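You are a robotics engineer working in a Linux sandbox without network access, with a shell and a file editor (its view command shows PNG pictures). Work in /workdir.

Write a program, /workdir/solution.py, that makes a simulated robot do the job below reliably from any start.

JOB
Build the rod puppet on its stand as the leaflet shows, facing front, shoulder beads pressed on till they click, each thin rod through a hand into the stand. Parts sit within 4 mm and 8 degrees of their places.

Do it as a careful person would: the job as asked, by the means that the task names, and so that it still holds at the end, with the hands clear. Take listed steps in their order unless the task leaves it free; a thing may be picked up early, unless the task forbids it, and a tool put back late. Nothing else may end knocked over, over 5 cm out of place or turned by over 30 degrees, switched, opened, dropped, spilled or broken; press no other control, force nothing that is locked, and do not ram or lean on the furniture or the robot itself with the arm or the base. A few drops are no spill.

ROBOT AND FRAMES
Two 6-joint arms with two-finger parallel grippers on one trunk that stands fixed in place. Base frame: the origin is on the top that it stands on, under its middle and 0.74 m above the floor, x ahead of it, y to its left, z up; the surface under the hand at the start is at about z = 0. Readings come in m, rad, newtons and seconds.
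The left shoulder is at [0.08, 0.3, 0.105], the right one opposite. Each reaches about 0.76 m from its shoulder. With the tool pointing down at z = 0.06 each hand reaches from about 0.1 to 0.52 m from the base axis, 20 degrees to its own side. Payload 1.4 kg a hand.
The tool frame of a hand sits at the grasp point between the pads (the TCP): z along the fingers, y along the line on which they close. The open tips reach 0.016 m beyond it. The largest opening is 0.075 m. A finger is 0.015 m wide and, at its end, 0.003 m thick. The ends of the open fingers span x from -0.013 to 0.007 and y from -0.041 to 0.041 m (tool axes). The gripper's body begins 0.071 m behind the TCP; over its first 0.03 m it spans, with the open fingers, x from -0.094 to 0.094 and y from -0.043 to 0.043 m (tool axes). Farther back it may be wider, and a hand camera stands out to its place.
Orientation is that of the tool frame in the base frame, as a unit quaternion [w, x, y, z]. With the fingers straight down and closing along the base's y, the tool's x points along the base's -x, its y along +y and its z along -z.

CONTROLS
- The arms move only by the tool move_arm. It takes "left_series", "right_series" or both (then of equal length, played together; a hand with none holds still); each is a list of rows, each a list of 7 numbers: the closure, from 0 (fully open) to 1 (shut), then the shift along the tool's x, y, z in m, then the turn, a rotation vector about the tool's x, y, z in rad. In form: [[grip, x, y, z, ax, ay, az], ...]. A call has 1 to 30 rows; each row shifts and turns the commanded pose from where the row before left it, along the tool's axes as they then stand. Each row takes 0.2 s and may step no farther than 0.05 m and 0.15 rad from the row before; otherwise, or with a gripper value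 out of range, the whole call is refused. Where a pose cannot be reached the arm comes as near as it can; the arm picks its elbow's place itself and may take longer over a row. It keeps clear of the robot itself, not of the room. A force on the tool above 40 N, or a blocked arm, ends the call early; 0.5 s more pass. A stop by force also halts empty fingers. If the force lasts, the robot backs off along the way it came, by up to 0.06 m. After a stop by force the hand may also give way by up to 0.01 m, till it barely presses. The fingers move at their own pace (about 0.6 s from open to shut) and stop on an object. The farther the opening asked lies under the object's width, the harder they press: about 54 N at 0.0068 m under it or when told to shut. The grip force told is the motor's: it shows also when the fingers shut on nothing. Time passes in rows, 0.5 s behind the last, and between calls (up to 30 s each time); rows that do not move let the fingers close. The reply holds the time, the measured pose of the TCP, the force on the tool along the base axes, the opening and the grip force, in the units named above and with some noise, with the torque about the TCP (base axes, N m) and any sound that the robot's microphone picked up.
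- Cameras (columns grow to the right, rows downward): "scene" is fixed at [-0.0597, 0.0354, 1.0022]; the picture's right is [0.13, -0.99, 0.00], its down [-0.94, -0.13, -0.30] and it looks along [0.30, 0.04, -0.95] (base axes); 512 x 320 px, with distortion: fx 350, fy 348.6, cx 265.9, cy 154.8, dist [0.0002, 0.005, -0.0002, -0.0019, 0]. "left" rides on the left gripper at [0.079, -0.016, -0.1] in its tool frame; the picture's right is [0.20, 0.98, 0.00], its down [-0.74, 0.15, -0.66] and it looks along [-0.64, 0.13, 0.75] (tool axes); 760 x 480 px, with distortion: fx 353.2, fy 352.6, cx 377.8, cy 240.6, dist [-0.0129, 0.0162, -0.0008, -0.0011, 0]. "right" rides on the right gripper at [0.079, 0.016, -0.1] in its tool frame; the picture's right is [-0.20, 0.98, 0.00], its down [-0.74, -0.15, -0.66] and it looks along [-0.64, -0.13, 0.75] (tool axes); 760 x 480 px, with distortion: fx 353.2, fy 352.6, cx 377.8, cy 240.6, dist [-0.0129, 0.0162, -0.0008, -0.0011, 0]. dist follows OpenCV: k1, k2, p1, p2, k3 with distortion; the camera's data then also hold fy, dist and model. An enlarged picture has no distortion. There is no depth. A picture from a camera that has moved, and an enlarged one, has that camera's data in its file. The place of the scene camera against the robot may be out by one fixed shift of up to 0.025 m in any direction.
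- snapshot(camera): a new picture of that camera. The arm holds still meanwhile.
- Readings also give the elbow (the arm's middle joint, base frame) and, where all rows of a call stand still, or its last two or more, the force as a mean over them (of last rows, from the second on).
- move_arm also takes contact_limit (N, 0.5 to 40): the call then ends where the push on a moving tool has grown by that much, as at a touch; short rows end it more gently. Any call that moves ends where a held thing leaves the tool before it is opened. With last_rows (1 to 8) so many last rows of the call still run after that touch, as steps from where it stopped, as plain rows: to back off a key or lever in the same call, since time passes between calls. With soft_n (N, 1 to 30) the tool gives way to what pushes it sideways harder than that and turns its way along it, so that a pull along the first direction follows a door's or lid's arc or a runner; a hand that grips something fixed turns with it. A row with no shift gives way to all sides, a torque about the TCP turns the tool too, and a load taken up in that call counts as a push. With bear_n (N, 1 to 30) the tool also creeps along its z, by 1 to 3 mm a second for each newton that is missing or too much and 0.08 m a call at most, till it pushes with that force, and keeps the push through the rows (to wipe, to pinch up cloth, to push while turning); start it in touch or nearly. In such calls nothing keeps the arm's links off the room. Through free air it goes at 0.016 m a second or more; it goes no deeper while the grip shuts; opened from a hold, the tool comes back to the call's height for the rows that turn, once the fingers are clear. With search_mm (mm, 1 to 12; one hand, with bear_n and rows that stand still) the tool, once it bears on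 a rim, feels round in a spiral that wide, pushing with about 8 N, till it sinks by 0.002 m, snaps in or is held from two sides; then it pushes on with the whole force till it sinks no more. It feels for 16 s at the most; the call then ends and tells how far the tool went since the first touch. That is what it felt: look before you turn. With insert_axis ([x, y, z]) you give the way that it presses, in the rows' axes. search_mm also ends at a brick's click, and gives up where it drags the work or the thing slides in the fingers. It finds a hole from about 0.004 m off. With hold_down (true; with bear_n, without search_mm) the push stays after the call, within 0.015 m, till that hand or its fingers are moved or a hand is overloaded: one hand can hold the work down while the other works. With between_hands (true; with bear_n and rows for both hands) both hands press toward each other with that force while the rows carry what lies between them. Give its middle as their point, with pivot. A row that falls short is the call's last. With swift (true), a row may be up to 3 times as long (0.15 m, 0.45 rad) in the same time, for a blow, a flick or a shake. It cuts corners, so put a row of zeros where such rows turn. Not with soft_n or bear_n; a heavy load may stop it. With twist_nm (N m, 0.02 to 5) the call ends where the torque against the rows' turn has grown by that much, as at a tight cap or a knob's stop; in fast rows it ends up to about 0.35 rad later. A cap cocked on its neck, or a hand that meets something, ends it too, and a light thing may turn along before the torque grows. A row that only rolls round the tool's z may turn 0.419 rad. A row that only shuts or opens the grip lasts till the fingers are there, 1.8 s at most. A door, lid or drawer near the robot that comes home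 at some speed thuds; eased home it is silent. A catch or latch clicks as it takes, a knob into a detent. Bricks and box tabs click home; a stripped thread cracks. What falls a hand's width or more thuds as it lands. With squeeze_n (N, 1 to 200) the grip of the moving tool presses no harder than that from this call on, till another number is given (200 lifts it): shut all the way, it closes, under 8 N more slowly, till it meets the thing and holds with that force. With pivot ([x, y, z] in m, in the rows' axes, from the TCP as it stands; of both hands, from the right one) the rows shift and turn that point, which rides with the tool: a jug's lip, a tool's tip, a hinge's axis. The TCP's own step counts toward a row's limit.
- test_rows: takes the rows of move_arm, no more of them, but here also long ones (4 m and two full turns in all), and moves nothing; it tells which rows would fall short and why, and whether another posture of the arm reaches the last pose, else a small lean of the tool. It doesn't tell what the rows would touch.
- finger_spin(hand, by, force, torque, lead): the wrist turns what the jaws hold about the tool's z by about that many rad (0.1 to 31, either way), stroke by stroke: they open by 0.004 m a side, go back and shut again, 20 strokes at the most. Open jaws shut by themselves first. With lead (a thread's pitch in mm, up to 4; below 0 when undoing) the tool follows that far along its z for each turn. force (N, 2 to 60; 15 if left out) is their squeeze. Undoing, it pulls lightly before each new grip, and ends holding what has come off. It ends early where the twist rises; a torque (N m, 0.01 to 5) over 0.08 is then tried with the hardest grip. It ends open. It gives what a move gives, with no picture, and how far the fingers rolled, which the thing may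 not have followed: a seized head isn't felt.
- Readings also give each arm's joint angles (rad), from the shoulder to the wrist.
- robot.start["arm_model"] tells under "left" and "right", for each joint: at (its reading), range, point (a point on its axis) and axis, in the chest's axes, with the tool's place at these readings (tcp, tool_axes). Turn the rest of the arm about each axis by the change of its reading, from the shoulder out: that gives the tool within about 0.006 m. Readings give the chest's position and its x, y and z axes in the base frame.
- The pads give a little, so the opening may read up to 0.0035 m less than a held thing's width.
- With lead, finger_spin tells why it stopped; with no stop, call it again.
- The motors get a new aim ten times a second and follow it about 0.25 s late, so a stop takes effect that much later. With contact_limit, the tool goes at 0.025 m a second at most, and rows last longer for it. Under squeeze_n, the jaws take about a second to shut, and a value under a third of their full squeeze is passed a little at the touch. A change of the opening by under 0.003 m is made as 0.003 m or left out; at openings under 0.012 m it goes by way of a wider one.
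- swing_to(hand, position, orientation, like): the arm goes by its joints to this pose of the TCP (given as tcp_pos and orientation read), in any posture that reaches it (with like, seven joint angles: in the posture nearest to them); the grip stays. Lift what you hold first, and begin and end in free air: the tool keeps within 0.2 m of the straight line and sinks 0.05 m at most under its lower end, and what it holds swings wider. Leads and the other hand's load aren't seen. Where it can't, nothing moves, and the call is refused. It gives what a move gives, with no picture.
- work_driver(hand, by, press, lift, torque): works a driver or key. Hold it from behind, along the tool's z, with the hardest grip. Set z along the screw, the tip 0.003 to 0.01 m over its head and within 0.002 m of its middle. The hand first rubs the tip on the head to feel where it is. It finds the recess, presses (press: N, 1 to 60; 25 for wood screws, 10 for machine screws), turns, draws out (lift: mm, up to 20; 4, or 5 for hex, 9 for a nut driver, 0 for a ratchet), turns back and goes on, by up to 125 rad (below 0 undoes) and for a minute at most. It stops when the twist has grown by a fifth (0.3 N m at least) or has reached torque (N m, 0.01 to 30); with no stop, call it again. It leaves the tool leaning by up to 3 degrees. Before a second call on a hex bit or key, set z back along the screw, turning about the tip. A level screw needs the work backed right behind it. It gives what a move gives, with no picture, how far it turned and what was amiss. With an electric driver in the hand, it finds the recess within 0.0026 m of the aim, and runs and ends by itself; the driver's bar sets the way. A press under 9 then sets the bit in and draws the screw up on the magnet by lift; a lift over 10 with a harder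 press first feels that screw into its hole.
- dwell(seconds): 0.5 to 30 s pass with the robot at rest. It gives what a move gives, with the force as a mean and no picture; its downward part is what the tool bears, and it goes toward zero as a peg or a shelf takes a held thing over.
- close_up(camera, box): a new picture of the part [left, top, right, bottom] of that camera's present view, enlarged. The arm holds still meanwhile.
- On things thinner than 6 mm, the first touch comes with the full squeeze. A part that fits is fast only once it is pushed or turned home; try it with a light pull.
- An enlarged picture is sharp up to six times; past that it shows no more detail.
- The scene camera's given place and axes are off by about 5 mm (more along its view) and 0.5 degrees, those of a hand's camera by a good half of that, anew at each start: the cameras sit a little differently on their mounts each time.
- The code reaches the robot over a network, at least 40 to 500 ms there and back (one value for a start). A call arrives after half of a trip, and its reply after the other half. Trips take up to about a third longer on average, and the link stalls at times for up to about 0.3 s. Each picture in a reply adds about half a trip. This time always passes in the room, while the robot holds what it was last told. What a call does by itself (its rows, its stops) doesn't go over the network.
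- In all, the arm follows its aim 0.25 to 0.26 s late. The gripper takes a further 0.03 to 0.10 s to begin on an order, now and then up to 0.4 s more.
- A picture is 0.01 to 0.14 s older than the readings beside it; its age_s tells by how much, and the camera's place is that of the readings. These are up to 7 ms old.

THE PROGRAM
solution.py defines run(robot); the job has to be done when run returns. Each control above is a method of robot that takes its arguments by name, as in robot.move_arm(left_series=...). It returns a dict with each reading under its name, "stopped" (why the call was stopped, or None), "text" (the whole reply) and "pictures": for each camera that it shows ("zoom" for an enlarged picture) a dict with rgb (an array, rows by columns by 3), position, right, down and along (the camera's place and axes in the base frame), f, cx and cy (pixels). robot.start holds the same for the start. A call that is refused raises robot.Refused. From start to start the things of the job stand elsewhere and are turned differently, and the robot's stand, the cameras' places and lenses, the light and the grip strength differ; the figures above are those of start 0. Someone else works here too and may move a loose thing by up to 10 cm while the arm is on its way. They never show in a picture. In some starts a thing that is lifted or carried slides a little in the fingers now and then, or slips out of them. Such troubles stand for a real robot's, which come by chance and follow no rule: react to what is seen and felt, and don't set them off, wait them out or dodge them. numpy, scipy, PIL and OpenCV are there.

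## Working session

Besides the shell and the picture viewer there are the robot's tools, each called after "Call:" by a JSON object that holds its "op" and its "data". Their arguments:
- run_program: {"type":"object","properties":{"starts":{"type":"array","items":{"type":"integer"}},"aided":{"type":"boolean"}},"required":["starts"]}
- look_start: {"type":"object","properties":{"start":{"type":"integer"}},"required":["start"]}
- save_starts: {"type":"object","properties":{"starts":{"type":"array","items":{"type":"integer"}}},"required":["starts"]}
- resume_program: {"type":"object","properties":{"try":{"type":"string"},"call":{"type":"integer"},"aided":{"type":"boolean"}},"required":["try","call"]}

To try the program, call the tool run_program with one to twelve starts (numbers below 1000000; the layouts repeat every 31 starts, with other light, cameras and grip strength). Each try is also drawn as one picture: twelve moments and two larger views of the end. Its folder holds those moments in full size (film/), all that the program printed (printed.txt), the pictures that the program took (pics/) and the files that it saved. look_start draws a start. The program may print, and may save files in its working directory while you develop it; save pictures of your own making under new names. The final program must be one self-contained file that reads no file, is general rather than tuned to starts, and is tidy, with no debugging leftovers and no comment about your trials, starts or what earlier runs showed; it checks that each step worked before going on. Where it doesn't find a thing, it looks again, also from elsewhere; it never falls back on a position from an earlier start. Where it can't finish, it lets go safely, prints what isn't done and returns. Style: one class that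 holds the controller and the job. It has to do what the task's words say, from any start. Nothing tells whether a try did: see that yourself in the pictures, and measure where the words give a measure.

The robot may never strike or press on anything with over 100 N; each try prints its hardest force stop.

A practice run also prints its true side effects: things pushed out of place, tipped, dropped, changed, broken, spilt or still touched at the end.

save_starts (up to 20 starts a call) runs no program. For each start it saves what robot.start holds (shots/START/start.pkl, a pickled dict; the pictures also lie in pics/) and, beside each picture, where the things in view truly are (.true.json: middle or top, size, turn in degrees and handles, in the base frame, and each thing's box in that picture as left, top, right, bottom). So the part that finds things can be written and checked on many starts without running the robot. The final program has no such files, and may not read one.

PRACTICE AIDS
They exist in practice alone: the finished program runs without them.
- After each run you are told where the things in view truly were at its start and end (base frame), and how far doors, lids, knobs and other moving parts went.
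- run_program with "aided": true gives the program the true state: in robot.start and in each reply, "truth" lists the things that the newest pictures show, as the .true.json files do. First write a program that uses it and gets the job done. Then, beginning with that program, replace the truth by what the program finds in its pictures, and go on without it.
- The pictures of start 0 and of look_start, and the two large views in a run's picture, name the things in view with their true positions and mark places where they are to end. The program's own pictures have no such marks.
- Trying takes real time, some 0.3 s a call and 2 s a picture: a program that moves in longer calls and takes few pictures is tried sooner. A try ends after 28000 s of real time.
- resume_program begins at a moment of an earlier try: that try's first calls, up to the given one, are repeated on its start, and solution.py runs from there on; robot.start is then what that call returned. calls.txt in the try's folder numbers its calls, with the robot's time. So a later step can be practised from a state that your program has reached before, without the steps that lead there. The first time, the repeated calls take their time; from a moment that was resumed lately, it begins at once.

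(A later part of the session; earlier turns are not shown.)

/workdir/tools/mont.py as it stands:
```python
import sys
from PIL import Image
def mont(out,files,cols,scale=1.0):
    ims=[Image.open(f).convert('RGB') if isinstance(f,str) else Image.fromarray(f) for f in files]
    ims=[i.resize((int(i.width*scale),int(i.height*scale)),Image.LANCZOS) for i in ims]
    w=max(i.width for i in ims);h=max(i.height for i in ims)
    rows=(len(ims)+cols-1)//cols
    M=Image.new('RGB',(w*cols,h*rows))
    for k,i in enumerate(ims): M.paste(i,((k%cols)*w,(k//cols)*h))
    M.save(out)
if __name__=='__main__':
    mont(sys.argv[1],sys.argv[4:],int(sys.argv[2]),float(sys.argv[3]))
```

View /workdir/tmp/a.png

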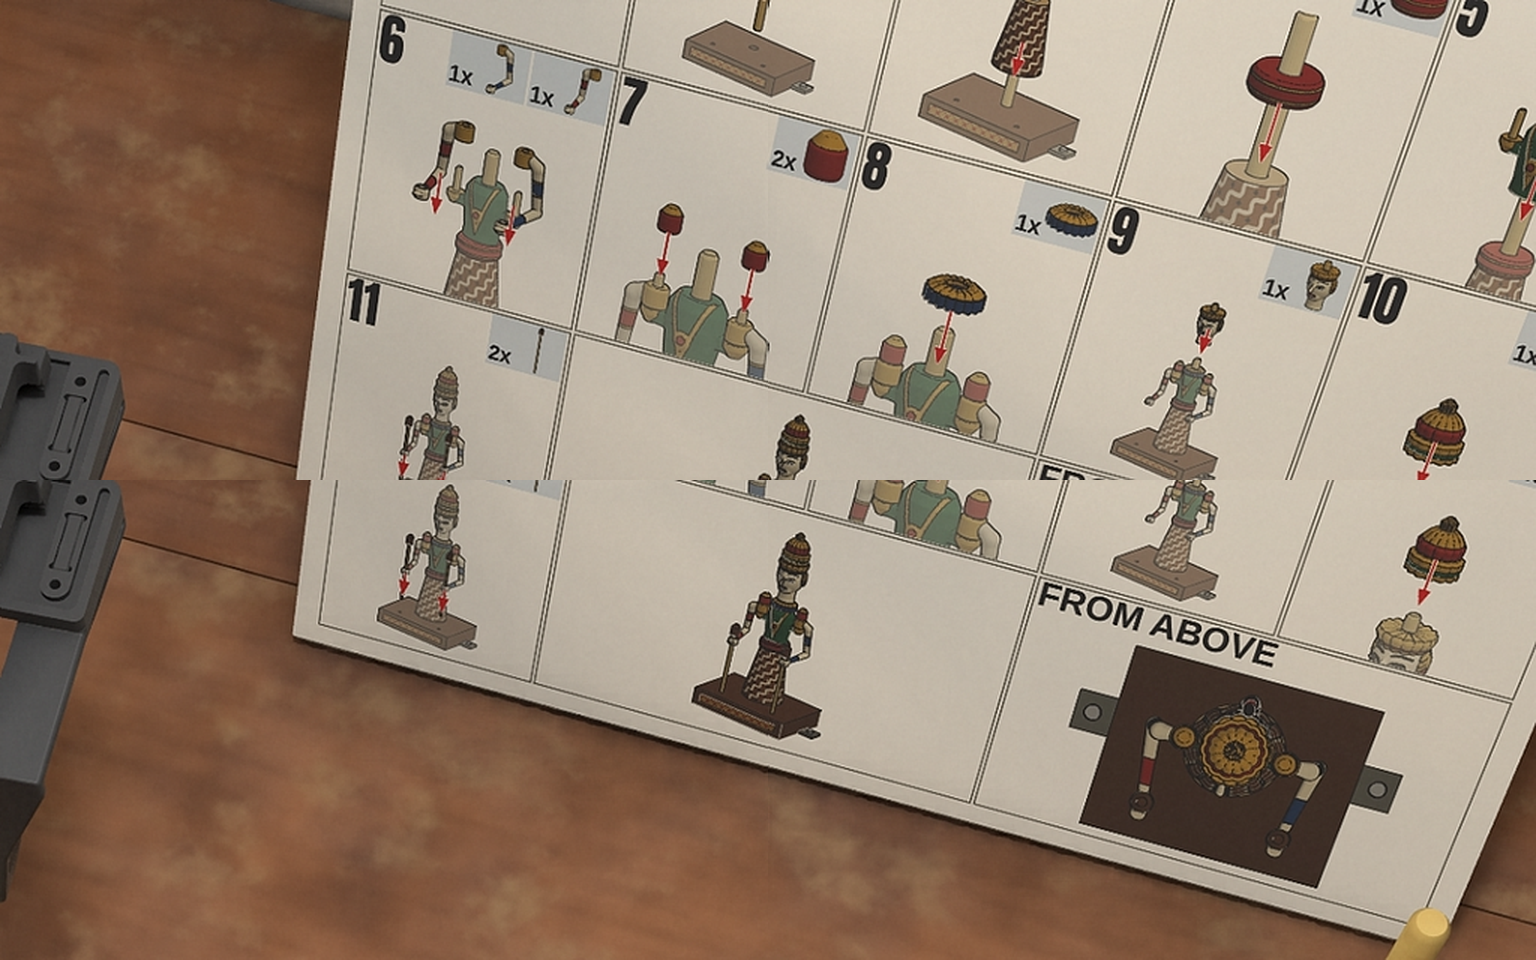

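View /workdir/tmp/b.png

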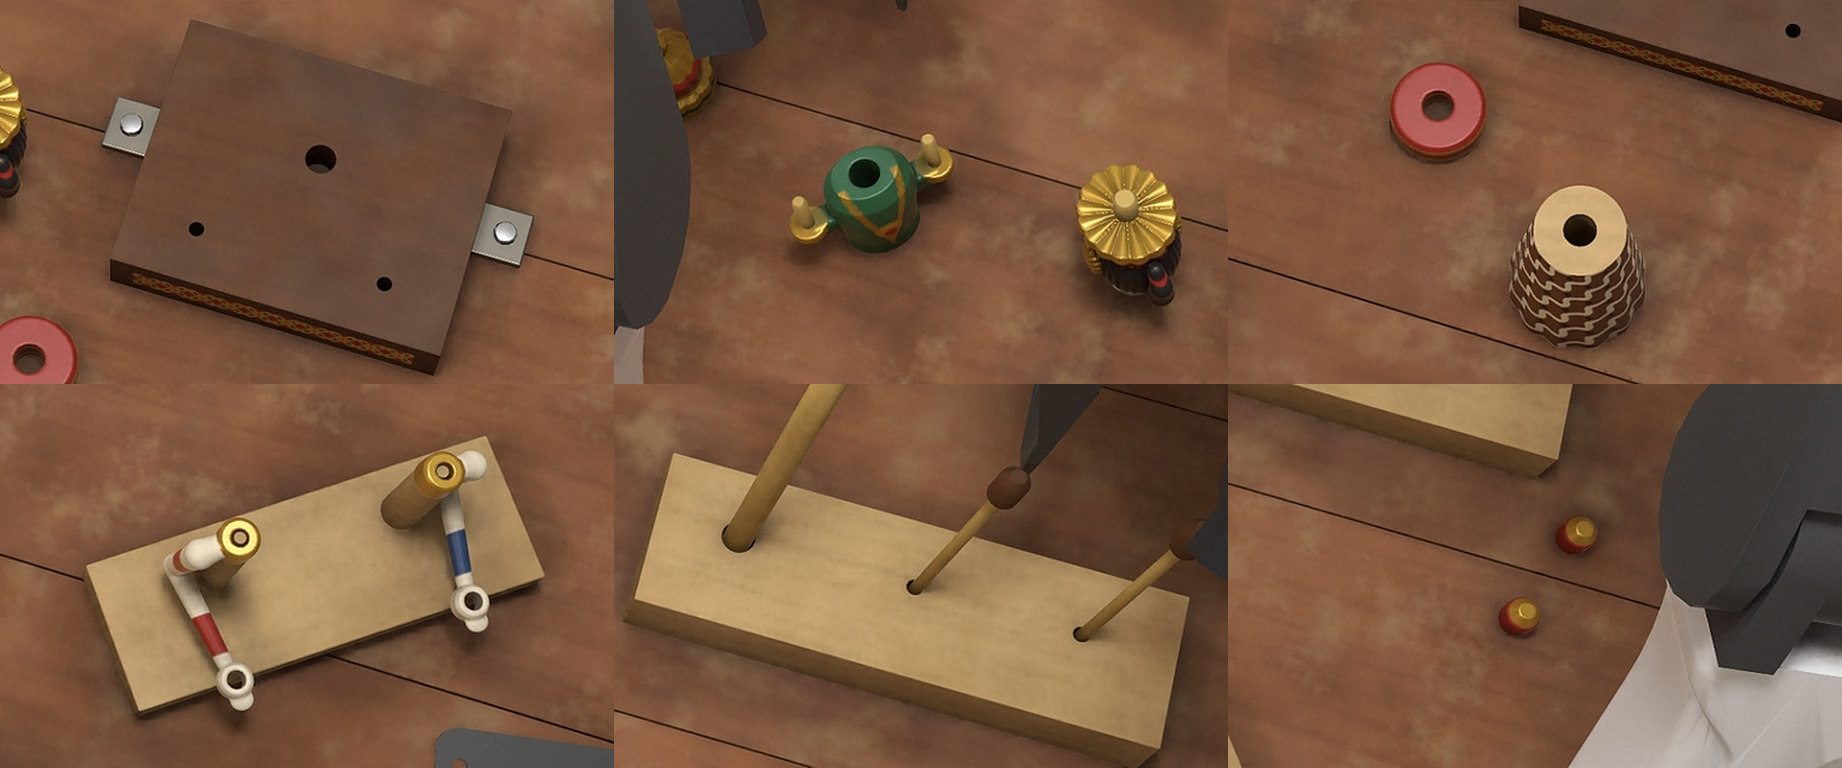

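View /workdir/tmp/c.png

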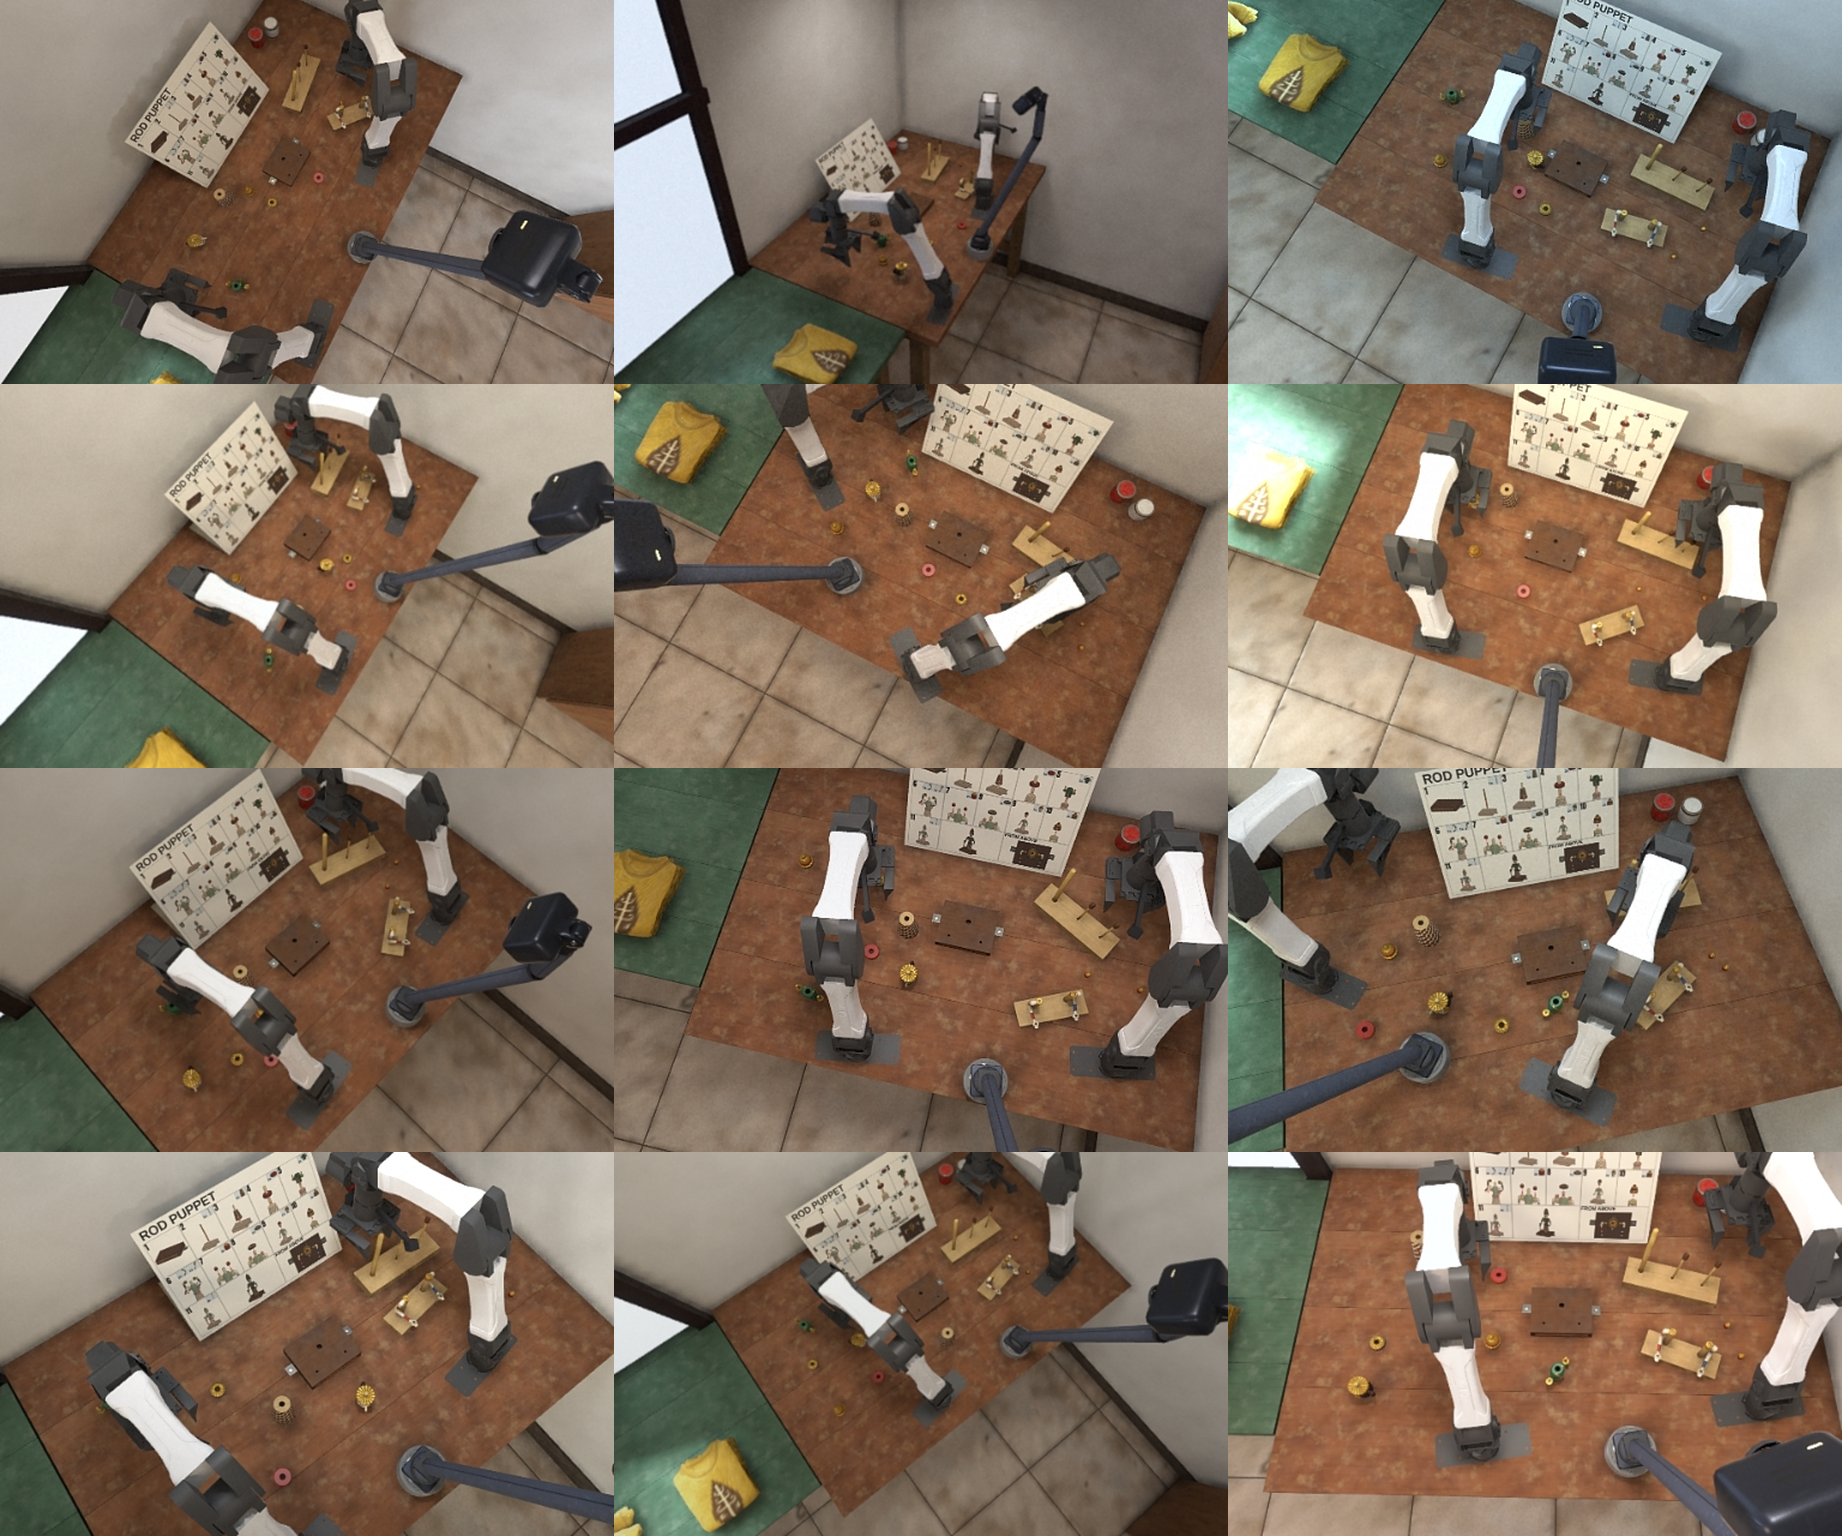

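```bash
cd /workdir; pip list 2>/dev/null; which gcc g++ cc; cat > tmp/l.py <<'E'
import pickle,json,glob,numpy as np
for s in range(15):
    st=pickle.load(open(f'shots/{s}/start.pkl','rb'))
    T={}
    for f in glob.glob(f'shots/{s}/pics/*.true.json'):
        for t in json.load(open(f))['things']: T[(t['name'],tuple(t['centre']))]=t
    p=st['pictures']['scene']
    print(s,'cam',p['position'],p['along'].round(2),p['f'],p['dist'],'wf',st['pictures']['left']['f'],st['pictures']['left']['dist'],st['pictures']['left']['rgb'].shape, st['left_tcp_pos'],st['right_tcp_pos'],st['arm_model']['left']['point'][0])
    print('   ','; '.join(f"{k[0].split()[0][:5]}_{k[0].split()[-1]} {t['centre'][0]:.2f},{t['centre'][1]:.2f},{t['yaw']:.0f}" for k,t in sorted(T.items())))
    if s<6: print('   ',[ (k[0].split()[-1],t['size']) for k,t in sorted(T.items())][:20] if s in(1,3) else '')
E
python3 tmp/l.py
```

```text
0 cam [-0.0597  0.0354  1.0022] [ 0.3   0.04 -0.95] 350.0 [ 0.0002  0.005  -0.0002 -0.0019  0.    ] wf 353.2 [-0.0129  0.0162 -0.0008 -0.0011  0.    ] (480, 760, 3) [0.3973, 0.294, 0.1197] [0.3975, -0.2949, 0.1259] [0.06, 0.3, -0.0409]
    batik_skirt 0.18,0.06,-83; blue_collar 0.24,0.31,-45; blue-_arm 0.16,-0.19,-64; gold_crown 0.39,0.37,37; green_torso 0.34,0.27,-53; red_tin 0.60,-0.39,-99; red_ring 0.25,0.13,142; red_bead 0.26,-0.34,-99; red_bead 0.30,-0.36,131; red-c_arm 0.12,-0.11,-64; rod_holder 0.38,-0.24,-99; thick_rod 0.39,-0.17,-99; thin_rod 0.37,-0.31,-99; thin_rod 0.38,-0.24,-99; white_tin 0.57,-0.45,-59; white_head 0.33,0.16,126
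    
1 cam [0.1107 0.0652 1.0601] [ 0.07 -0.2  -0.98] 262.9 [ 0.0002  0.005  -0.0002 -0.0019  0.    ] wf 353.2 [-0.0129  0.0162 -0.0008 -0.0011  0.    ] (480, 760, 3) [0.397, 0.294, 0.1181] [0.1643, -0.5405, 0.1229] [0.06, 0.3, -0.0409]
    arm_holder 0.18,-0.43,-137; batik_skirt 0.48,-0.01,92; blue_collar 0.33,-0.04,-80; blue-_arm 0.14,-0.46,-137; folde_t-shirt 0.37,0.65,-98; gold_crown 0.42,-0.05,-26; green_torso 0.34,0.24,10; red_ring 0.21,-0.17,-98; red_bead 0.17,-0.58,-114; red_bead 0.23,-0.46,-73; red-c_arm 0.20,-0.39,-137; rod_holder 0.39,-0.49,-90; thick_rod 0.38,-0.42,-91; thin_rod 0.39,-0.56,-90; thin_rod 0.39,-0.49,-90; white_head 0.51,0.16,-52
    [('holder', [0.17, 0.06, 0.084]), ('skirt', [0.056, 0.056, 0.078]), ('collar', [0.036, 0.036, 0.012]), ('arm', [0.03, 0.06, 0.06]), ('t-shirt', [0.189, 0.229, 0.021]), ('crown', [0.038, 0.038, 0.042]), ('torso', [0.074, 0.031, 0.053]), ('ring', [0.04, 0.04, 0.014]), ('bead', [0.014, 0.014, 0.015]), ('bead', [0.014, 0.014, 0.015]), ('arm', [0.03, 0.06, 0.06]), ('holder', [0.22, 0.07, 0.026]), ('rod', [0.012, 0.012, 0.19]), ('rod', [0.012, 0.012, 0.128]), ('rod', [0.012, 0.012, 0.128]), ('head', [0.043, 0.063, 0.072])]
2 cam [-0.28    1.5606  1.4032] [ 0.25 -0.78 -0.58] 440.6 [ 0.0002  0.005  -0.0002 -0.0019  0.    ] wf 353.2 [-0.0129  0.0162 -0.0008 -0.0011  0.    ] (480, 760, 3) [0.3975, 0.2935, 0.1175] [0.0852, -0.6393, 0.1238] [0.06, 0.3, -0.0409]
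    arm_holder 0.15,-0.40,-106; batik_skirt 0.46,-0.04,58; blue-_arm 0.13,-0.44,-106; folde_t-shirt 0.37,0.65,-98; folde_t-shirt 0.38,0.65,-101; gold_crown 0.34,0.18,-7; green_torso 0.38,0.08,42; red_ring 0.11,-0.13,180; red_bead 0.12,-0.59,-29; red_bead 0.24,-0.58,-133; red-c_arm 0.15,-0.35,-105; rod_holder 0.34,-0.50,-93; thick_rod 0.35,-0.43,-93; thin_rod 0.34,-0.50,-93; white_head 0.25,0.23,-52
    
3 cam [-0.0893  0.0478  1.4038] [ 0.28  0.09 -0.95] 440.6 [ 0.0002  0.005  -0.0002 -0.0019  0.    ] wf 353.2 [-0.0129  0.0162 -0.0008 -0.0011  0.    ] (480, 760, 3) [0.3967, 0.2942, 0.1176] [0.3986, -0.294, 0.1249] [0.06, 0.3, -0.0409]
    arm_holder 0.26,-0.07,-90; batik_skirt 0.44,0.30,144; blue_collar 0.24,0.17,169; blue-_arm 0.25,-0.12,-90; gold_crown 0.28,0.49,-99; green_torso 0.47,0.53,-64; puppe_leaflet 0.66,0.08,-99; red_tin 0.64,-0.28,-99; red_ring 0.26,0.26,62; red-c_arm 0.25,-0.02,-89; rod_holder 0.41,-0.13,-99; thick_rod 0.43,-0.06,-99; thin_rod 0.40,-0.21,-99; thin_rod 0.41,-0.14,-99; white_tin 0.60,-0.34,-59; white_head 0.35,0.24,156
    [('holder', [0.17, 0.06, 0.084]), ('skirt', [0.056, 0.056, 0.078]), ('collar', [0.036, 0.036, 0.012]), ('arm', [0.03, 0.06, 0.06]), ('crown', [0.038, 0.038, 0.042]), ('torso', [0.074, 0.031, 0.053]), ('leaflet', [0.42, 0.193, 0.265]), ('tin', [0.054, 0.054, 0.05]), ('ring', [0.04, 0.04, 0.014]), ('arm', [0.03, 0.06, 0.06]), ('holder', [0.22, 0.07, 0.026]), ('rod', [0.012, 0.012, 0.19]), ('rod', [0.012, 0.012, 0.128]), ('rod', [0.012, 0.012, 0.128]), ('tin', [0.054, 0.054, 0.05]), ('head', [0.043, 0.063, 0.072])]
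4 cam [0.1114 0.3373 1.0475] [ 0.13 -0.29 -0.95] 257.0 [ 0.0002  0.005  -0.0002 -0.0019  0.    ] wf 353.2 [-0.0129  0.0162 -0.0008 -0.0011  0.    ] (480, 760, 3) [0.3975, 0.2941, 0.1206] [0.3982, -0.2938, 0.1262] [0.06, 0.3, -0.0409]
    arm_holder 0.23,-0.32,-86; blue_collar 0.17,-0.04,-71; blue-_arm 0.23,-0.37,-86; gold_crown 0.49,0.20,-71; green_torso 0.26,0.39,-61; puppe_leaflet 0.62,-0.10,-99; red_tin 0.60,-0.46,-99; red_ring 0.12,0.05,10; red-c_arm 0.22,-0.27,-86; rod_holder 0.38,-0.35,-90; thick_rod 0.38,-0.27,-90; thin_rod 0.38,-0.35,-90; thin_rod 0.38,-0.42,-90; white_tin 0.57,-0.52,-59; white_head 0.23,0.03,-48
    
5 cam [ 0.1264 -0.2424  1.1018] [ 0.08  0.14 -0.99] 329.9 [ 0.0002  0.005  -0.0002 -0.0019  0.    ] wf 353.2 [-0.0129  0.0162 -0.0008 -0.0011  0.    ] (480, 760, 3) [0.3068, 0.2943, 0.1306] [0.3975, -0.2942, 0.1256] [0.06, 0.3, -0.0409]
    arm_holder 0.43,-0.31,-83; batik_skirt 0.22,0.08,-76; blue_collar 0.25,-0.20,-145; blue-_arm 0.42,-0.36,-84; gold_crown 0.04,0.14,169; green_torso 0.31,0.20,80; puppe_leaflet 0.56,0.12,-54; red_ring 0.21,-0.09,-105; red_bead 0.48,-0.47,-62; red-c_arm 0.41,-0.27,-83; rod_holder 0.53,-0.22,-65; thick_rod 0.50,-0.15,-65; thin_rod 0.53,-0.22,-65; thin_rod 0.56,-0.28,-65; white_tin 0.82,-0.22,-14; white_head 0.18,0.18,-15
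    
6 cam [0.1048 0.0151 1.0973] [ 0.18  0.03 -0.98] 323.7 [ 0.0002  0.005  -0.0002 -0.0019  0.    ] wf 353.2 [-0.0129  0.0162 -0.0008 -0.0011  0.    ] (480, 760, 3) [0.3982, 0.2936, 0.118] [0.3977, -0.2952, 0.1258] [0.06, 0.3, -0.0409]
    arm_holder 0.17,-0.13,-62; batik_skirt 0.49,0.21,153; blue_collar 0.40,0.41,107; blue-_arm 0.19,-0.18,-63; gold_crown 0.32,0.28,8; green_torso 0.55,0.40,-101; puppe_leaflet 0.66,0.01,-99; red_tin 0.64,-0.35,-99; red_ring 0.23,0.12,173; red-c_arm 0.15,-0.10,-62; rod_holder 0.42,-0.23,-103; thick_rod 0.44,-0.16,-103; thin_rod 0.41,-0.30,-103; thin_rod 0.42,-0.24,-103; white_tin 0.60,-0.41,-59; white_head 0.46,0.30,-13
7 cam [-0.03    0.4321  1.3487] [ 0.22 -0.31 -0.92] 440.6 [ 0.0002  0.005  -0.0002 -0.0019  0.    ] wf 353.2 [-0.0129  0.0162 -0.0008 -0.0011  0.    ] (480, 760, 3) [0.3974, 0.2948, 0.1187] [0.398, -0.2946, 0.1255] [0.06, 0.3, -0.0409]
    arm_holder 0.14,-0.18,-65; batik_skirt 0.39,0.19,-54; blue_collar 0.27,0.36,137; blue-_arm 0.16,-0.23,-65; gold_crown 0.30,0.23,-95; green_torso 0.48,0.35,44; puppe_leaflet 0.62,-0.03,-99; red_tin 0.60,-0.39,-99; red_ring 0.20,0.31,126; red-c_arm 0.12,-0.15,-65; rod_holder 0.38,-0.28,-115; thick_rod 0.41,-0.21,-115; thin_rod 0.35,-0.35,-115; thin_rod 0.38,-0.28,-115; white_tin 0.57,-0.45,-59; white_head 0.32,0.46,-127
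8 cam [-0.0121  0.1074  1.1595] [ 0.26  0.01 -0.97] 400.5 [ 0.0002  0.005  -0.0002 -0.0019  0.    ] wf 353.2 [-0.0129  0.0162 -0.0008 -0.0011  0.    ] (480, 760, 3) [0.398, 0.2937, 0.1174] [0.3971, -0.294, 0.1255] [0.06, 0.3, -0.0409]
    batik_skirt 0.36,0.20,63; blue_collar 0.49,0.29,69; blue-_arm 0.18,-0.20,-76; gold_crown 0.53,0.48,-121; green_torso 0.18,0.42,67; red_tin 0.64,-0.35,-99; red_ring 0.29,0.29,-8; red_bead 0.24,-0.37,-140; red_bead 0.27,-0.25,-103; red-c_arm 0.16,-0.11,-75; rod_holder 0.40,-0.21,-130; thick_rod 0.45,-0.16,-130; thin_rod 0.36,-0.27,-130; thin_rod 0.41,-0.22,-130; white_tin 0.60,-0.41,-59; white_head 0.24,0.19,-101
9 cam [-0.0301 -0.3028  1.0108] [ 0.32  0.14 -0.94] 386.0 [ 0.0002  0.005  -0.0002 -0.0019  0.    ] wf 353.2 [-0.0129  0.0162 -0.0008 -0.0011  0.    ] (480, 760, 3) [0.3063, 0.294, 0.128] [0.397, -0.2945, 0.131] [0.06, 0.3, -0.0409]
    arm_holder 0.34,-0.41,-22; batik_skirt 0.25,0.13,11; blue_collar 0.13,-0.12,-30; blue-_arm 0.37,-0.43,-22; gold_crown 0.18,0.20,-97; green_torso 0.21,-0.20,-23; puppe_leaflet 0.56,0.02,-54; red_ring 0.00,0.15,91; red_bead 0.46,-0.52,28; red_bead 0.47,-0.49,41; red-c_arm 0.29,-0.40,-22; rod_holder 0.55,-0.31,-57; thick_rod 0.51,-0.25,-57; thin_rod 0.55,-0.31,-57; thin_rod 0.59,-0.37,-57; white_head 0.12,0.02,-112
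10 cam [0.0894 0.26   1.1038] [ 0.26 -0.27 -0.93] 416.9 [ 0.0002  0.005  -0.0002 -0.0019  0.    ] wf 353.2 [-0.0129  0.0162 -0.0008 -0.0011  0.    ] (480, 760, 3) [0.3976, 0.2946, 0.1195] [0.3977, -0.2943, 0.1257] [0.06, 0.3, -0.0409]
    arm_holder 0.26,-0.30,-91; batik_skirt 0.30,0.11,-116; blue_collar 0.44,0.17,165; blue-_arm 0.25,-0.34,-91; gold_crown 0.46,0.33,-31; green_torso 0.58,0.35,94; puppe_leaflet 0.62,-0.10,-99; red_tin 0.60,-0.46,-99; red_ring 0.20,0.21,-11; red_bead 0.11,-0.48,84; red-c_arm 0.25,-0.25,-91; rod_holder 0.36,-0.35,-100; thick_rod 0.38,-0.28,-100; thin_rod 0.36,-0.42,-100; thin_rod 0.37,-0.35,-100; white_head 0.19,-0.03,-131
11 cam [0.0351 0.3687 1.0963] [ 0.17 -0.18 -0.97] 280.2 [ 0.0002  0.005  -0.0002 -0.0019  0.    ] wf 353.2 [-0.0129  0.0162 -0.0008 -0.0011  0.    ] (480, 760, 3) [0.3977, 0.2943, 0.118] [0.3972, -0.2944, 0.1255] [0.06, 0.3, -0.0409]
    arm_holder 0.19,-0.14,-87; batik_skirt 0.18,0.14,168; blue_collar 0.44,0.51,-54; blue-_arm 0.18,-0.19,-88; gold_crown 0.27,0.55,3; green_torso 0.54,0.43,-168; puppe_leaflet 0.62,0.04,-99; red_tin 0.60,-0.32,-99; red_ring 0.25,0.39,-16; red-c_arm 0.18,-0.09,-87; rod_holder 0.36,-0.18,-100; thick_rod 0.38,-0.11,-100; thin_rod 0.35,-0.26,-101; thin_rod 0.36,-0.19,-101; white_tin 0.57,-0.38,-59; white_head 0.38,0.35,-40
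12 cam [-0.0807  0.1806  1.035 ] [ 0.35 -0.05 -0.94] 398.0 [ 0.0002  0.005  -0.0002 -0.0019  0.    ] wf 353.2 [-0.0129  0.0162 -0.0008 -0.0011  0.    ] (480, 760, 3) [0.3982, 0.2944, 0.1136] [0.3979, -0.294, 0.1255] [0.06, 0.3, -0.0409]
    batik_skirt 0.54,0.40,-41; blue_collar 0.32,0.52,178; blue-_arm 0.17,-0.19,-120; gold_crown 0.29,0.26,3; green_torso 0.19,0.12,-46; red_tin 0.60,-0.32,-99; red_ring 0.45,0.22,119; red_bead 0.17,-0.29,-133; red_bead 0.25,-0.28,-111; red-c_arm 0.21,-0.11,-119; rod_holder 0.38,-0.18,-113; thick_rod 0.41,-0.11,-113; thin_rod 0.35,-0.24,-113; thin_rod 0.38,-0.18,-113; white_tin 0.57,-0.38,-59; white_head 0.21,0.54,145
13 cam [ 0.0992 -0.0076  1.0574] [ 0.15  0.   -0.99] 359.5 [ 0.0002  0.005  -0.0002 -0.0019  0.    ] wf 353.2 [-0.0129  0.0162 -0.0008 -0.0011  0.    ] (480, 760, 3) [0.3972, 0.2943, 0.1204] [0.3974, -0.2959, 0.1264] [0.06, 0.3, -0.0409]
    arm_holder 0.17,-0.20,-68; batik_skirt 0.32,0.19,135; blue-_arm 0.17,-0.24,-68; gold_crown 0.46,0.20,-69; green_torso 0.21,0.05,67; puppe_leaflet 0.62,-0.03,-99; red_tin 0.60,-0.39,-99; red_ring 0.14,0.00,-120; red_bead 0.19,-0.34,101; red_bead 0.21,-0.31,-148; red-c_arm 0.14,-0.16,-67; rod_holder 0.38,-0.27,-96; thick_rod 0.39,-0.20,-96; thin_rod 0.38,-0.34,-96; thin_rod 0.38,-0.28,-96; white_head 0.41,0.36,-65
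14 cam [ 0.0232 -0.2246  1.0896] [ 0.26  0.26 -0.93] 305.0 [ 0.0002  0.005  -0.0002 -0.0019  0.    ] wf 353.2 [-0.0129  0.0162 -0.0008 -0.0011  0.    ] (480, 760, 3) [0.3978, 0.2938, 0.1175] [0.3982, -0.2943, 0.1249] [0.06, 0.3, -0.0409]
    arm_holder 0.15,-0.13,-102; batik_skirt 0.17,0.38,121; blue_collar 0.24,0.21,-115; blue-_arm 0.14,-0.17,-103; gold_crown 0.34,0.23,-168; green_torso 0.57,0.33,45; puppe_leaflet 0.62,-0.03,-99; red_tin 0.60,-0.39,-99; red_ring 0.19,0.13,172; red-c_arm 0.16,-0.09,-102; rod_holder 0.36,-0.27,-122; thick_rod 0.41,-0.20,-122; thin_rod 0.33,-0.33,-122; thin_rod 0.36,-0.27,-122; white_tin 0.57,-0.45,-59; white_head 0.44,0.24,-139which: no gcc in (/usr/local/sbin:/usr/local/bin:/usr/sbin:/usr/bin:/sbin:/bin)
which: no g++ in (/usr/local/sbin:/usr/local/bin:/usr/sbin:/usr/bin:/sbin:/bin)
which: no cc in (/usr/local/sbin:/usr/local/bin:/usr/sbin:/usr/bin:/sbin:/bin)
```

Call:
{"op": "look_start", "data": {"start": 5}}

```text
t: 0.0
left_tcp_pos: [0.3068, 0.2943, 0.1306]
left_orientation: [0.001, -0.003, 1.0, -0.007]
left_contact_force: [0.5, -0.3, -0.2]
left_ft_torque: [0.0, 0.02, 0.02]
left_opening: 0.075
left_gripper_force: 0.0
left_joint angles: [0.01, 0.068, 0.0, 1.731, 1.339, 1.557, 0.017]
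left_elbow: [0.0982, 0.2999, 0.3679]
right_tcp_pos: [0.3975, -0.2942, 0.1256]
right_orientation: [-0.005, 0.002, 1.0, 0.006]
right_contact_force: [-1.0, -0.2, 0.1]
right_ft_torque: [0.02, 0.01, -0.02]
right_opening: 0.075
right_gripper_force: 0.1
right_joint angles: [0.009, 0.442, 0.0, 1.285, 1.426, 1.559, 0.016]
right_elbow: [0.1931, -0.2989, 0.344]
chest position: [0.0001, 0.0001, 0.1051]
chest axes: [[1.0, 0.0, 0.0], [0.0, 1.0, 0.0], [0.0, 0.0, 1.0]]
pictures: runs/003_start5/pics/000_scene.png, runs/003_start5/pics/000_right.png, runs/003_start5/pics/000_left.png
```

```bash
cd /workdir; python3 -c "
import numpy,scipy,cv2,PIL;print(numpy.__version__,scipy.__version__,cv2.__version__,PIL.__version__)
import pkgutil;print([m.name for m in pkgutil.iter_modules() if 'site-packages' in str(m.module_finder)])"; python3 tools/mont.py tmp/a.png 2 1.2 runs/003_start5/pics/000_{scene,right,left}.png shots/9/pics/000_right.png
```

```text
2.3.5 1.16.1 4.12.0 12.3.0
['OpenGL', 'PIL', 'absl', 'etils', 'fsspec', 'glfw', 'importlib_resources', 'mujoco', 'numpy', 'scipy', 'typing_extensions', 'zipp']
```

View /workdir/tmp/a.png

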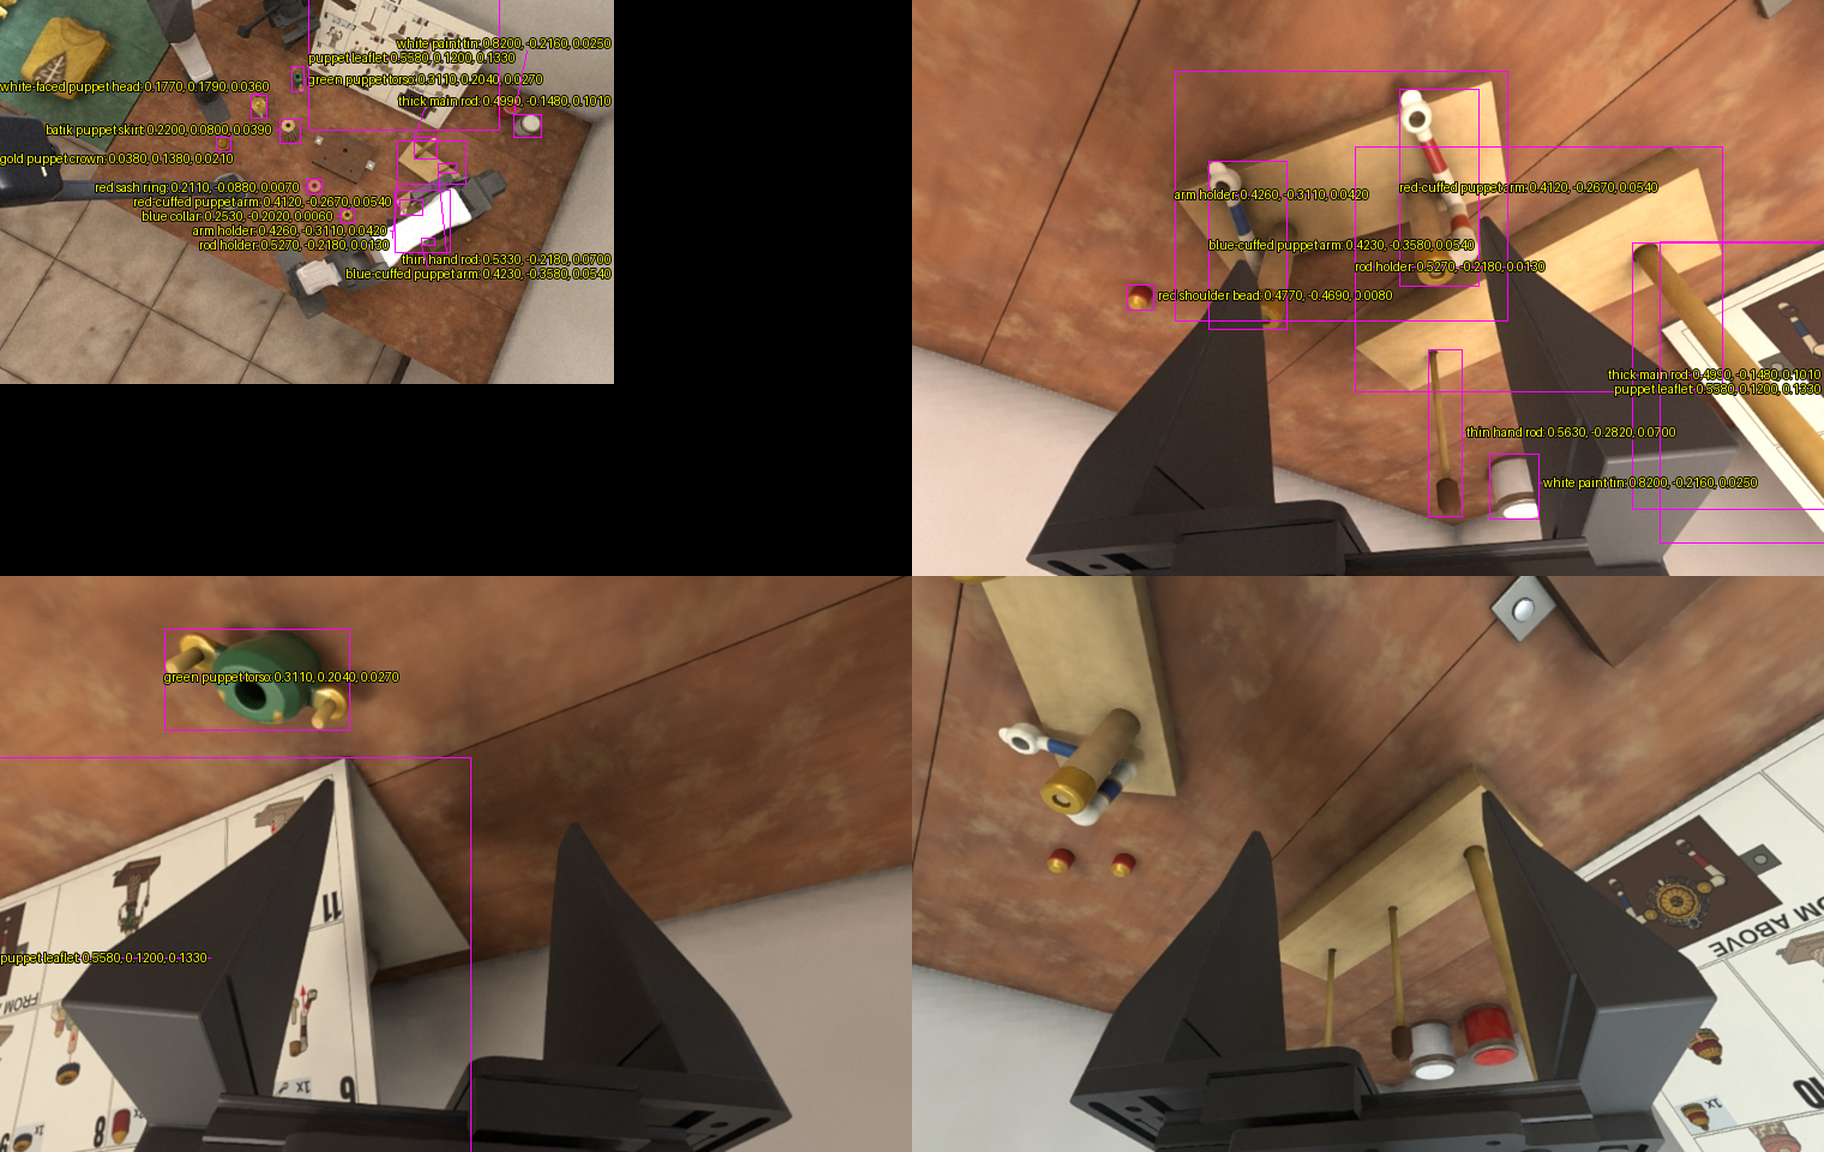

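```bash
cd /workdir; cat > solution.py <<'E'
import numpy as np, pickle, os, time
def run(robot):
    print(os.getcwd())
    def P(tag,r):
        print(tag,r['t'],r['left_tcp_pos'],r['left_orientation'],r['left_joint angles'],r['left_contact_force'],r['stopped'])
    P('start',robot.start)
    def mv(tag,d,n=1,**k):
        r=robot.move_arm(left_series=[[0]+list(d)]*n,**k);P(tag,r);return r
    t=time.time()
    r=mv('zero',[0]*6); print(r['text'],list(r['pictures']),time.time()-t)
    mv('zero',[0]*6)
    mv('up',[0.01,0,-0.01,0,0,0],4)
    mv('zero',[0]*6);mv('zero',[0]*6)
    for ax in range(3):
        for s in (1,-1):
            for i in range(6):
                d=[0]*6;d[ax]=s*0.002
                mv(f'ax{ax} {s}',d)
    print(time.time()-t)
    r=robot.test_rows(left_series=[[0,0,0,-0.15,0,0,0]]);print(r['text'])
    r=robot.swing_to(hand='left',position=[0.35,0.3,0.3],orientation=[0.383,0,0.924,0]);P('swing',r);print(r['text'])
    mv('zero',[0]*6)
    t=time.time()
    r=robot.dwell(seconds=1);print(r['text'],time.time()-t)
    r=robot.snapshot(camera='left');print(r['text'],list(r),time.time()-t)
    r=robot.close_up(camera='left',box=[300,100,500,300]);print(r['text'],r['pictures']['zoom']['rgb'].shape,time.time()-t)
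    r=robot.close_up(camera='scene',box=[0,0,256,160]);print(r['text'],r['pictures']['zoom']['rgb'].shape,time.time()-t)
E
```

```text
(no output)
```

Call:
{"op": "run_program", "data": {"starts": [0]}}

```text
start 0: the program ran to its end; ended at 36 s after 48 calls; force stops 0; side effects: none; picture: runs/004_start0/film.png
truly, at the start (base frame, m): thick main rod middle [0.392, -0.166, 0.101], turned -99.0 degrees; batik puppet skirt middle [0.185, 0.06, 0.039], turned -83.0 degrees; red sash ring middle [0.247, 0.126, 0.007], turned 142.0 degrees; green puppet torso middle [0.341, 0.271, 0.027], turned -53.0 degrees; blue collar middle [0.241, 0.307, 0.006], turned -45.0 degrees; white-faced puppet head middle [0.334, 0.16, 0.036], turned 126.0 degrees; gold puppet crown middle [0.393, 0.372, 0.021], turned 37.0 degrees; red-cuffed puppet arm middle [0.117, -0.109, 0.054], turned -64.0 degrees; thin hand rod middle [0.379, -0.243, 0.07], turned -99.0 degrees; blue-cuffed puppet arm middle [0.157, -0.192, 0.054], turned -64.0 degrees; thin hand rod middle [0.368, -0.312, 0.07], turned -99.0 degrees; red shoulder bead middle [0.26, -0.335, 0.008], turned -99.0 degrees; red shoulder bead middle [0.298, -0.358, 0.008], turned 131.0 degrees; rod holder middle [0.375, -0.239, 0.013], turned -99.0 degrees; red paint tin middle [0.604, -0.388, 0.025], turned -99.0 degrees; white paint tin middle [0.568, -0.449, 0.025], turned -59.0 degrees
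truly, at the end (base frame, m): thick main rod middle [0.392, -0.166, 0.101], turned -99.0 degrees; batik puppet skirt middle [0.185, 0.06, 0.039], turned -83.0 degrees; red sash ring middle [0.247, 0.126, 0.007], turned 142.0 degrees; green puppet torso middle [0.341, 0.271, 0.027], turned -53.0 degrees; blue collar middle [0.241, 0.307, 0.006], turned -45.0 degrees; white-faced puppet head middle [0.334, 0.16, 0.036], turned 126.0 degrees; gold puppet crown middle [0.393, 0.372, 0.021], turned 37.0 degrees; red-cuffed puppet arm middle [0.117, -0.109, 0.054], turned -64.0 degrees; thin hand rod middle [0.379, -0.243, 0.07], turned -99.0 degrees; blue-cuffed puppet arm middle [0.157, -0.192, 0.054], turned -64.0 degrees; thin hand rod middle [0.368, -0.312, 0.07], turned -99.0 degrees; red shoulder bead middle [0.26, -0.335, 0.008], turned -99.0 degrees; red shoulder bead middle [0.298, -0.358, 0.008], turned 131.0 degrees; rod holder middle [0.375, -0.239, 0.013], turned -99.0 degrees; red paint tin middle [0.604, -0.388, 0.025], turned -99.0 degrees; white paint tin middle [0.568, -0.449, 0.025], turned -59.0 degrees
, 0.2961, 0.1571] [-0.001, -0.001, 1.0, -0.005] [0.005, 0.271, 0.0, 1.389, 1.482, 1.56, 0.007] [-5.4, 0.6, -4.0] None
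ax2 -1 32.5 [0.3554, 0.2963, 0.1585] [-0.001, -0.001, 1.0, -0.005] [0.005, 0.271, 0.0, 1.382, 1.489, 1.56, 0.007] [-6.4, 1.1, -4.5] None
27.883084535598755
left hand would fall short: row 1 (row 1: joint 4 at its end (1 is at the shoulder); short by 0.142 m and 0.0 rad; no clear posture reaches the last pose from here)
swing 33.7 [0.3399, 0.2982, 0.3078] [0.384, -0.001, 0.923, -0.005] [0.0, -0.311, 0.0, 1.475, 1.189, 1.562, 0.005] [-1.4, 0.8, 2.7] None
t: 33.7
left_tcp_pos: [0.3399, 0.2982, 0.3078]
left_orientation: [0.384, -0.001, 0.923, -0.005]
left_contact_force: [-1.4, 0.8, 2.7]
left_ft_torque: [-0.03, 0.09, -0.02]
left_opening: 0.0752
left_gripper_force: 0.0
left_joint angles: [0.0, -0.311, 0.0, 1.475, 1.189, 1.562, 0.005]
left_elbow: [-0.0011, 0.3001, 0.356]
right_tcp_pos: [0.3975, -0.2947, 0.1259]
right_orientation: [-0.003, 0.004, 1.0, 0.005]
right_contact_force: [-0.8, -0.6, -0.4]
right_ft_torque: [0.02, -0.01, 0.01]
right_opening: 0.0752
right_gripper_force: 0.1
right_joint angles: [0.009, 0.436, 0.0, 1.288, 1.422, 1.56, 0.016]
right_elbow: [0.1919, -0.2991, 0.344]
chest position: [-0.0001, -0.0, 0.105]
chest axes: [[1.0, 0.0001, 0.0], [-0.0001, 1.0, 0.0], [0.0, 0.0, 1.0]]
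zero 34.5 [0.3463, 0.2986, 0.3028] [0.382, -0.001, 0.924, -0.004] [0.0, -0.297, 0.0, 1.487, 1.168, 1.562, 0.005] [0.0, 0.4, 3.4] None
t: 36.0
left_tcp_pos: [0.3464, 0.2986, 0.3026]
left_orientation: [0.382, -0.001, 0.924, -0.004]
left_contact_force: [0.3, 0.3, 3.2]
left_mean force: [0.12, 0.45, 2.69]
left_ft_torque: [-0.07, 0.09, -0.01]
left_opening: 0.0752
left_gripper_force: 0.0
left_joint angles: [0.0, -0.297, 0.0, 1.489, 1.168, 1.562, 0.005]
left_elbow: [0.0031, 0.3, 0.3569]
right_tcp_pos: [0.3975, -0.2948, 0.1259]
right_orientation: [-0.003, 0.004, 1.0, 0.005]
right_contact_force: [-0.9, 0.7, -0.7]
right_mean force: [0.05, 0.02, 0.0]
right_ft_torque: [0.03, -0.02, 0.02]
right_opening: 0.0752
right_gripper_force: 0.0
right_joint angles: [0.009, 0.436, 0.0, 1.288, 1.422, 1.56, 0.016]
right_elbow: [0.1919, -0.2991, 0.344]
chest position: [-0.0001, -0.0, 0.105]
chest axes: [[1.0, 0.0, 0.0], [0.0, 1.0, 0.0], [0.0, 0.0, 1.0]] 1.0230934619903564
taken ['stopped', 'text', 'taken', 'pictures'] 2.6402699947357178
2.39 times; it has an f, cx and cy of its own (479, 760, 3) 3.691179037094116
1.99 times; it has an f, cx and cy of its own (320, 512, 3) 4.579654216766357
```

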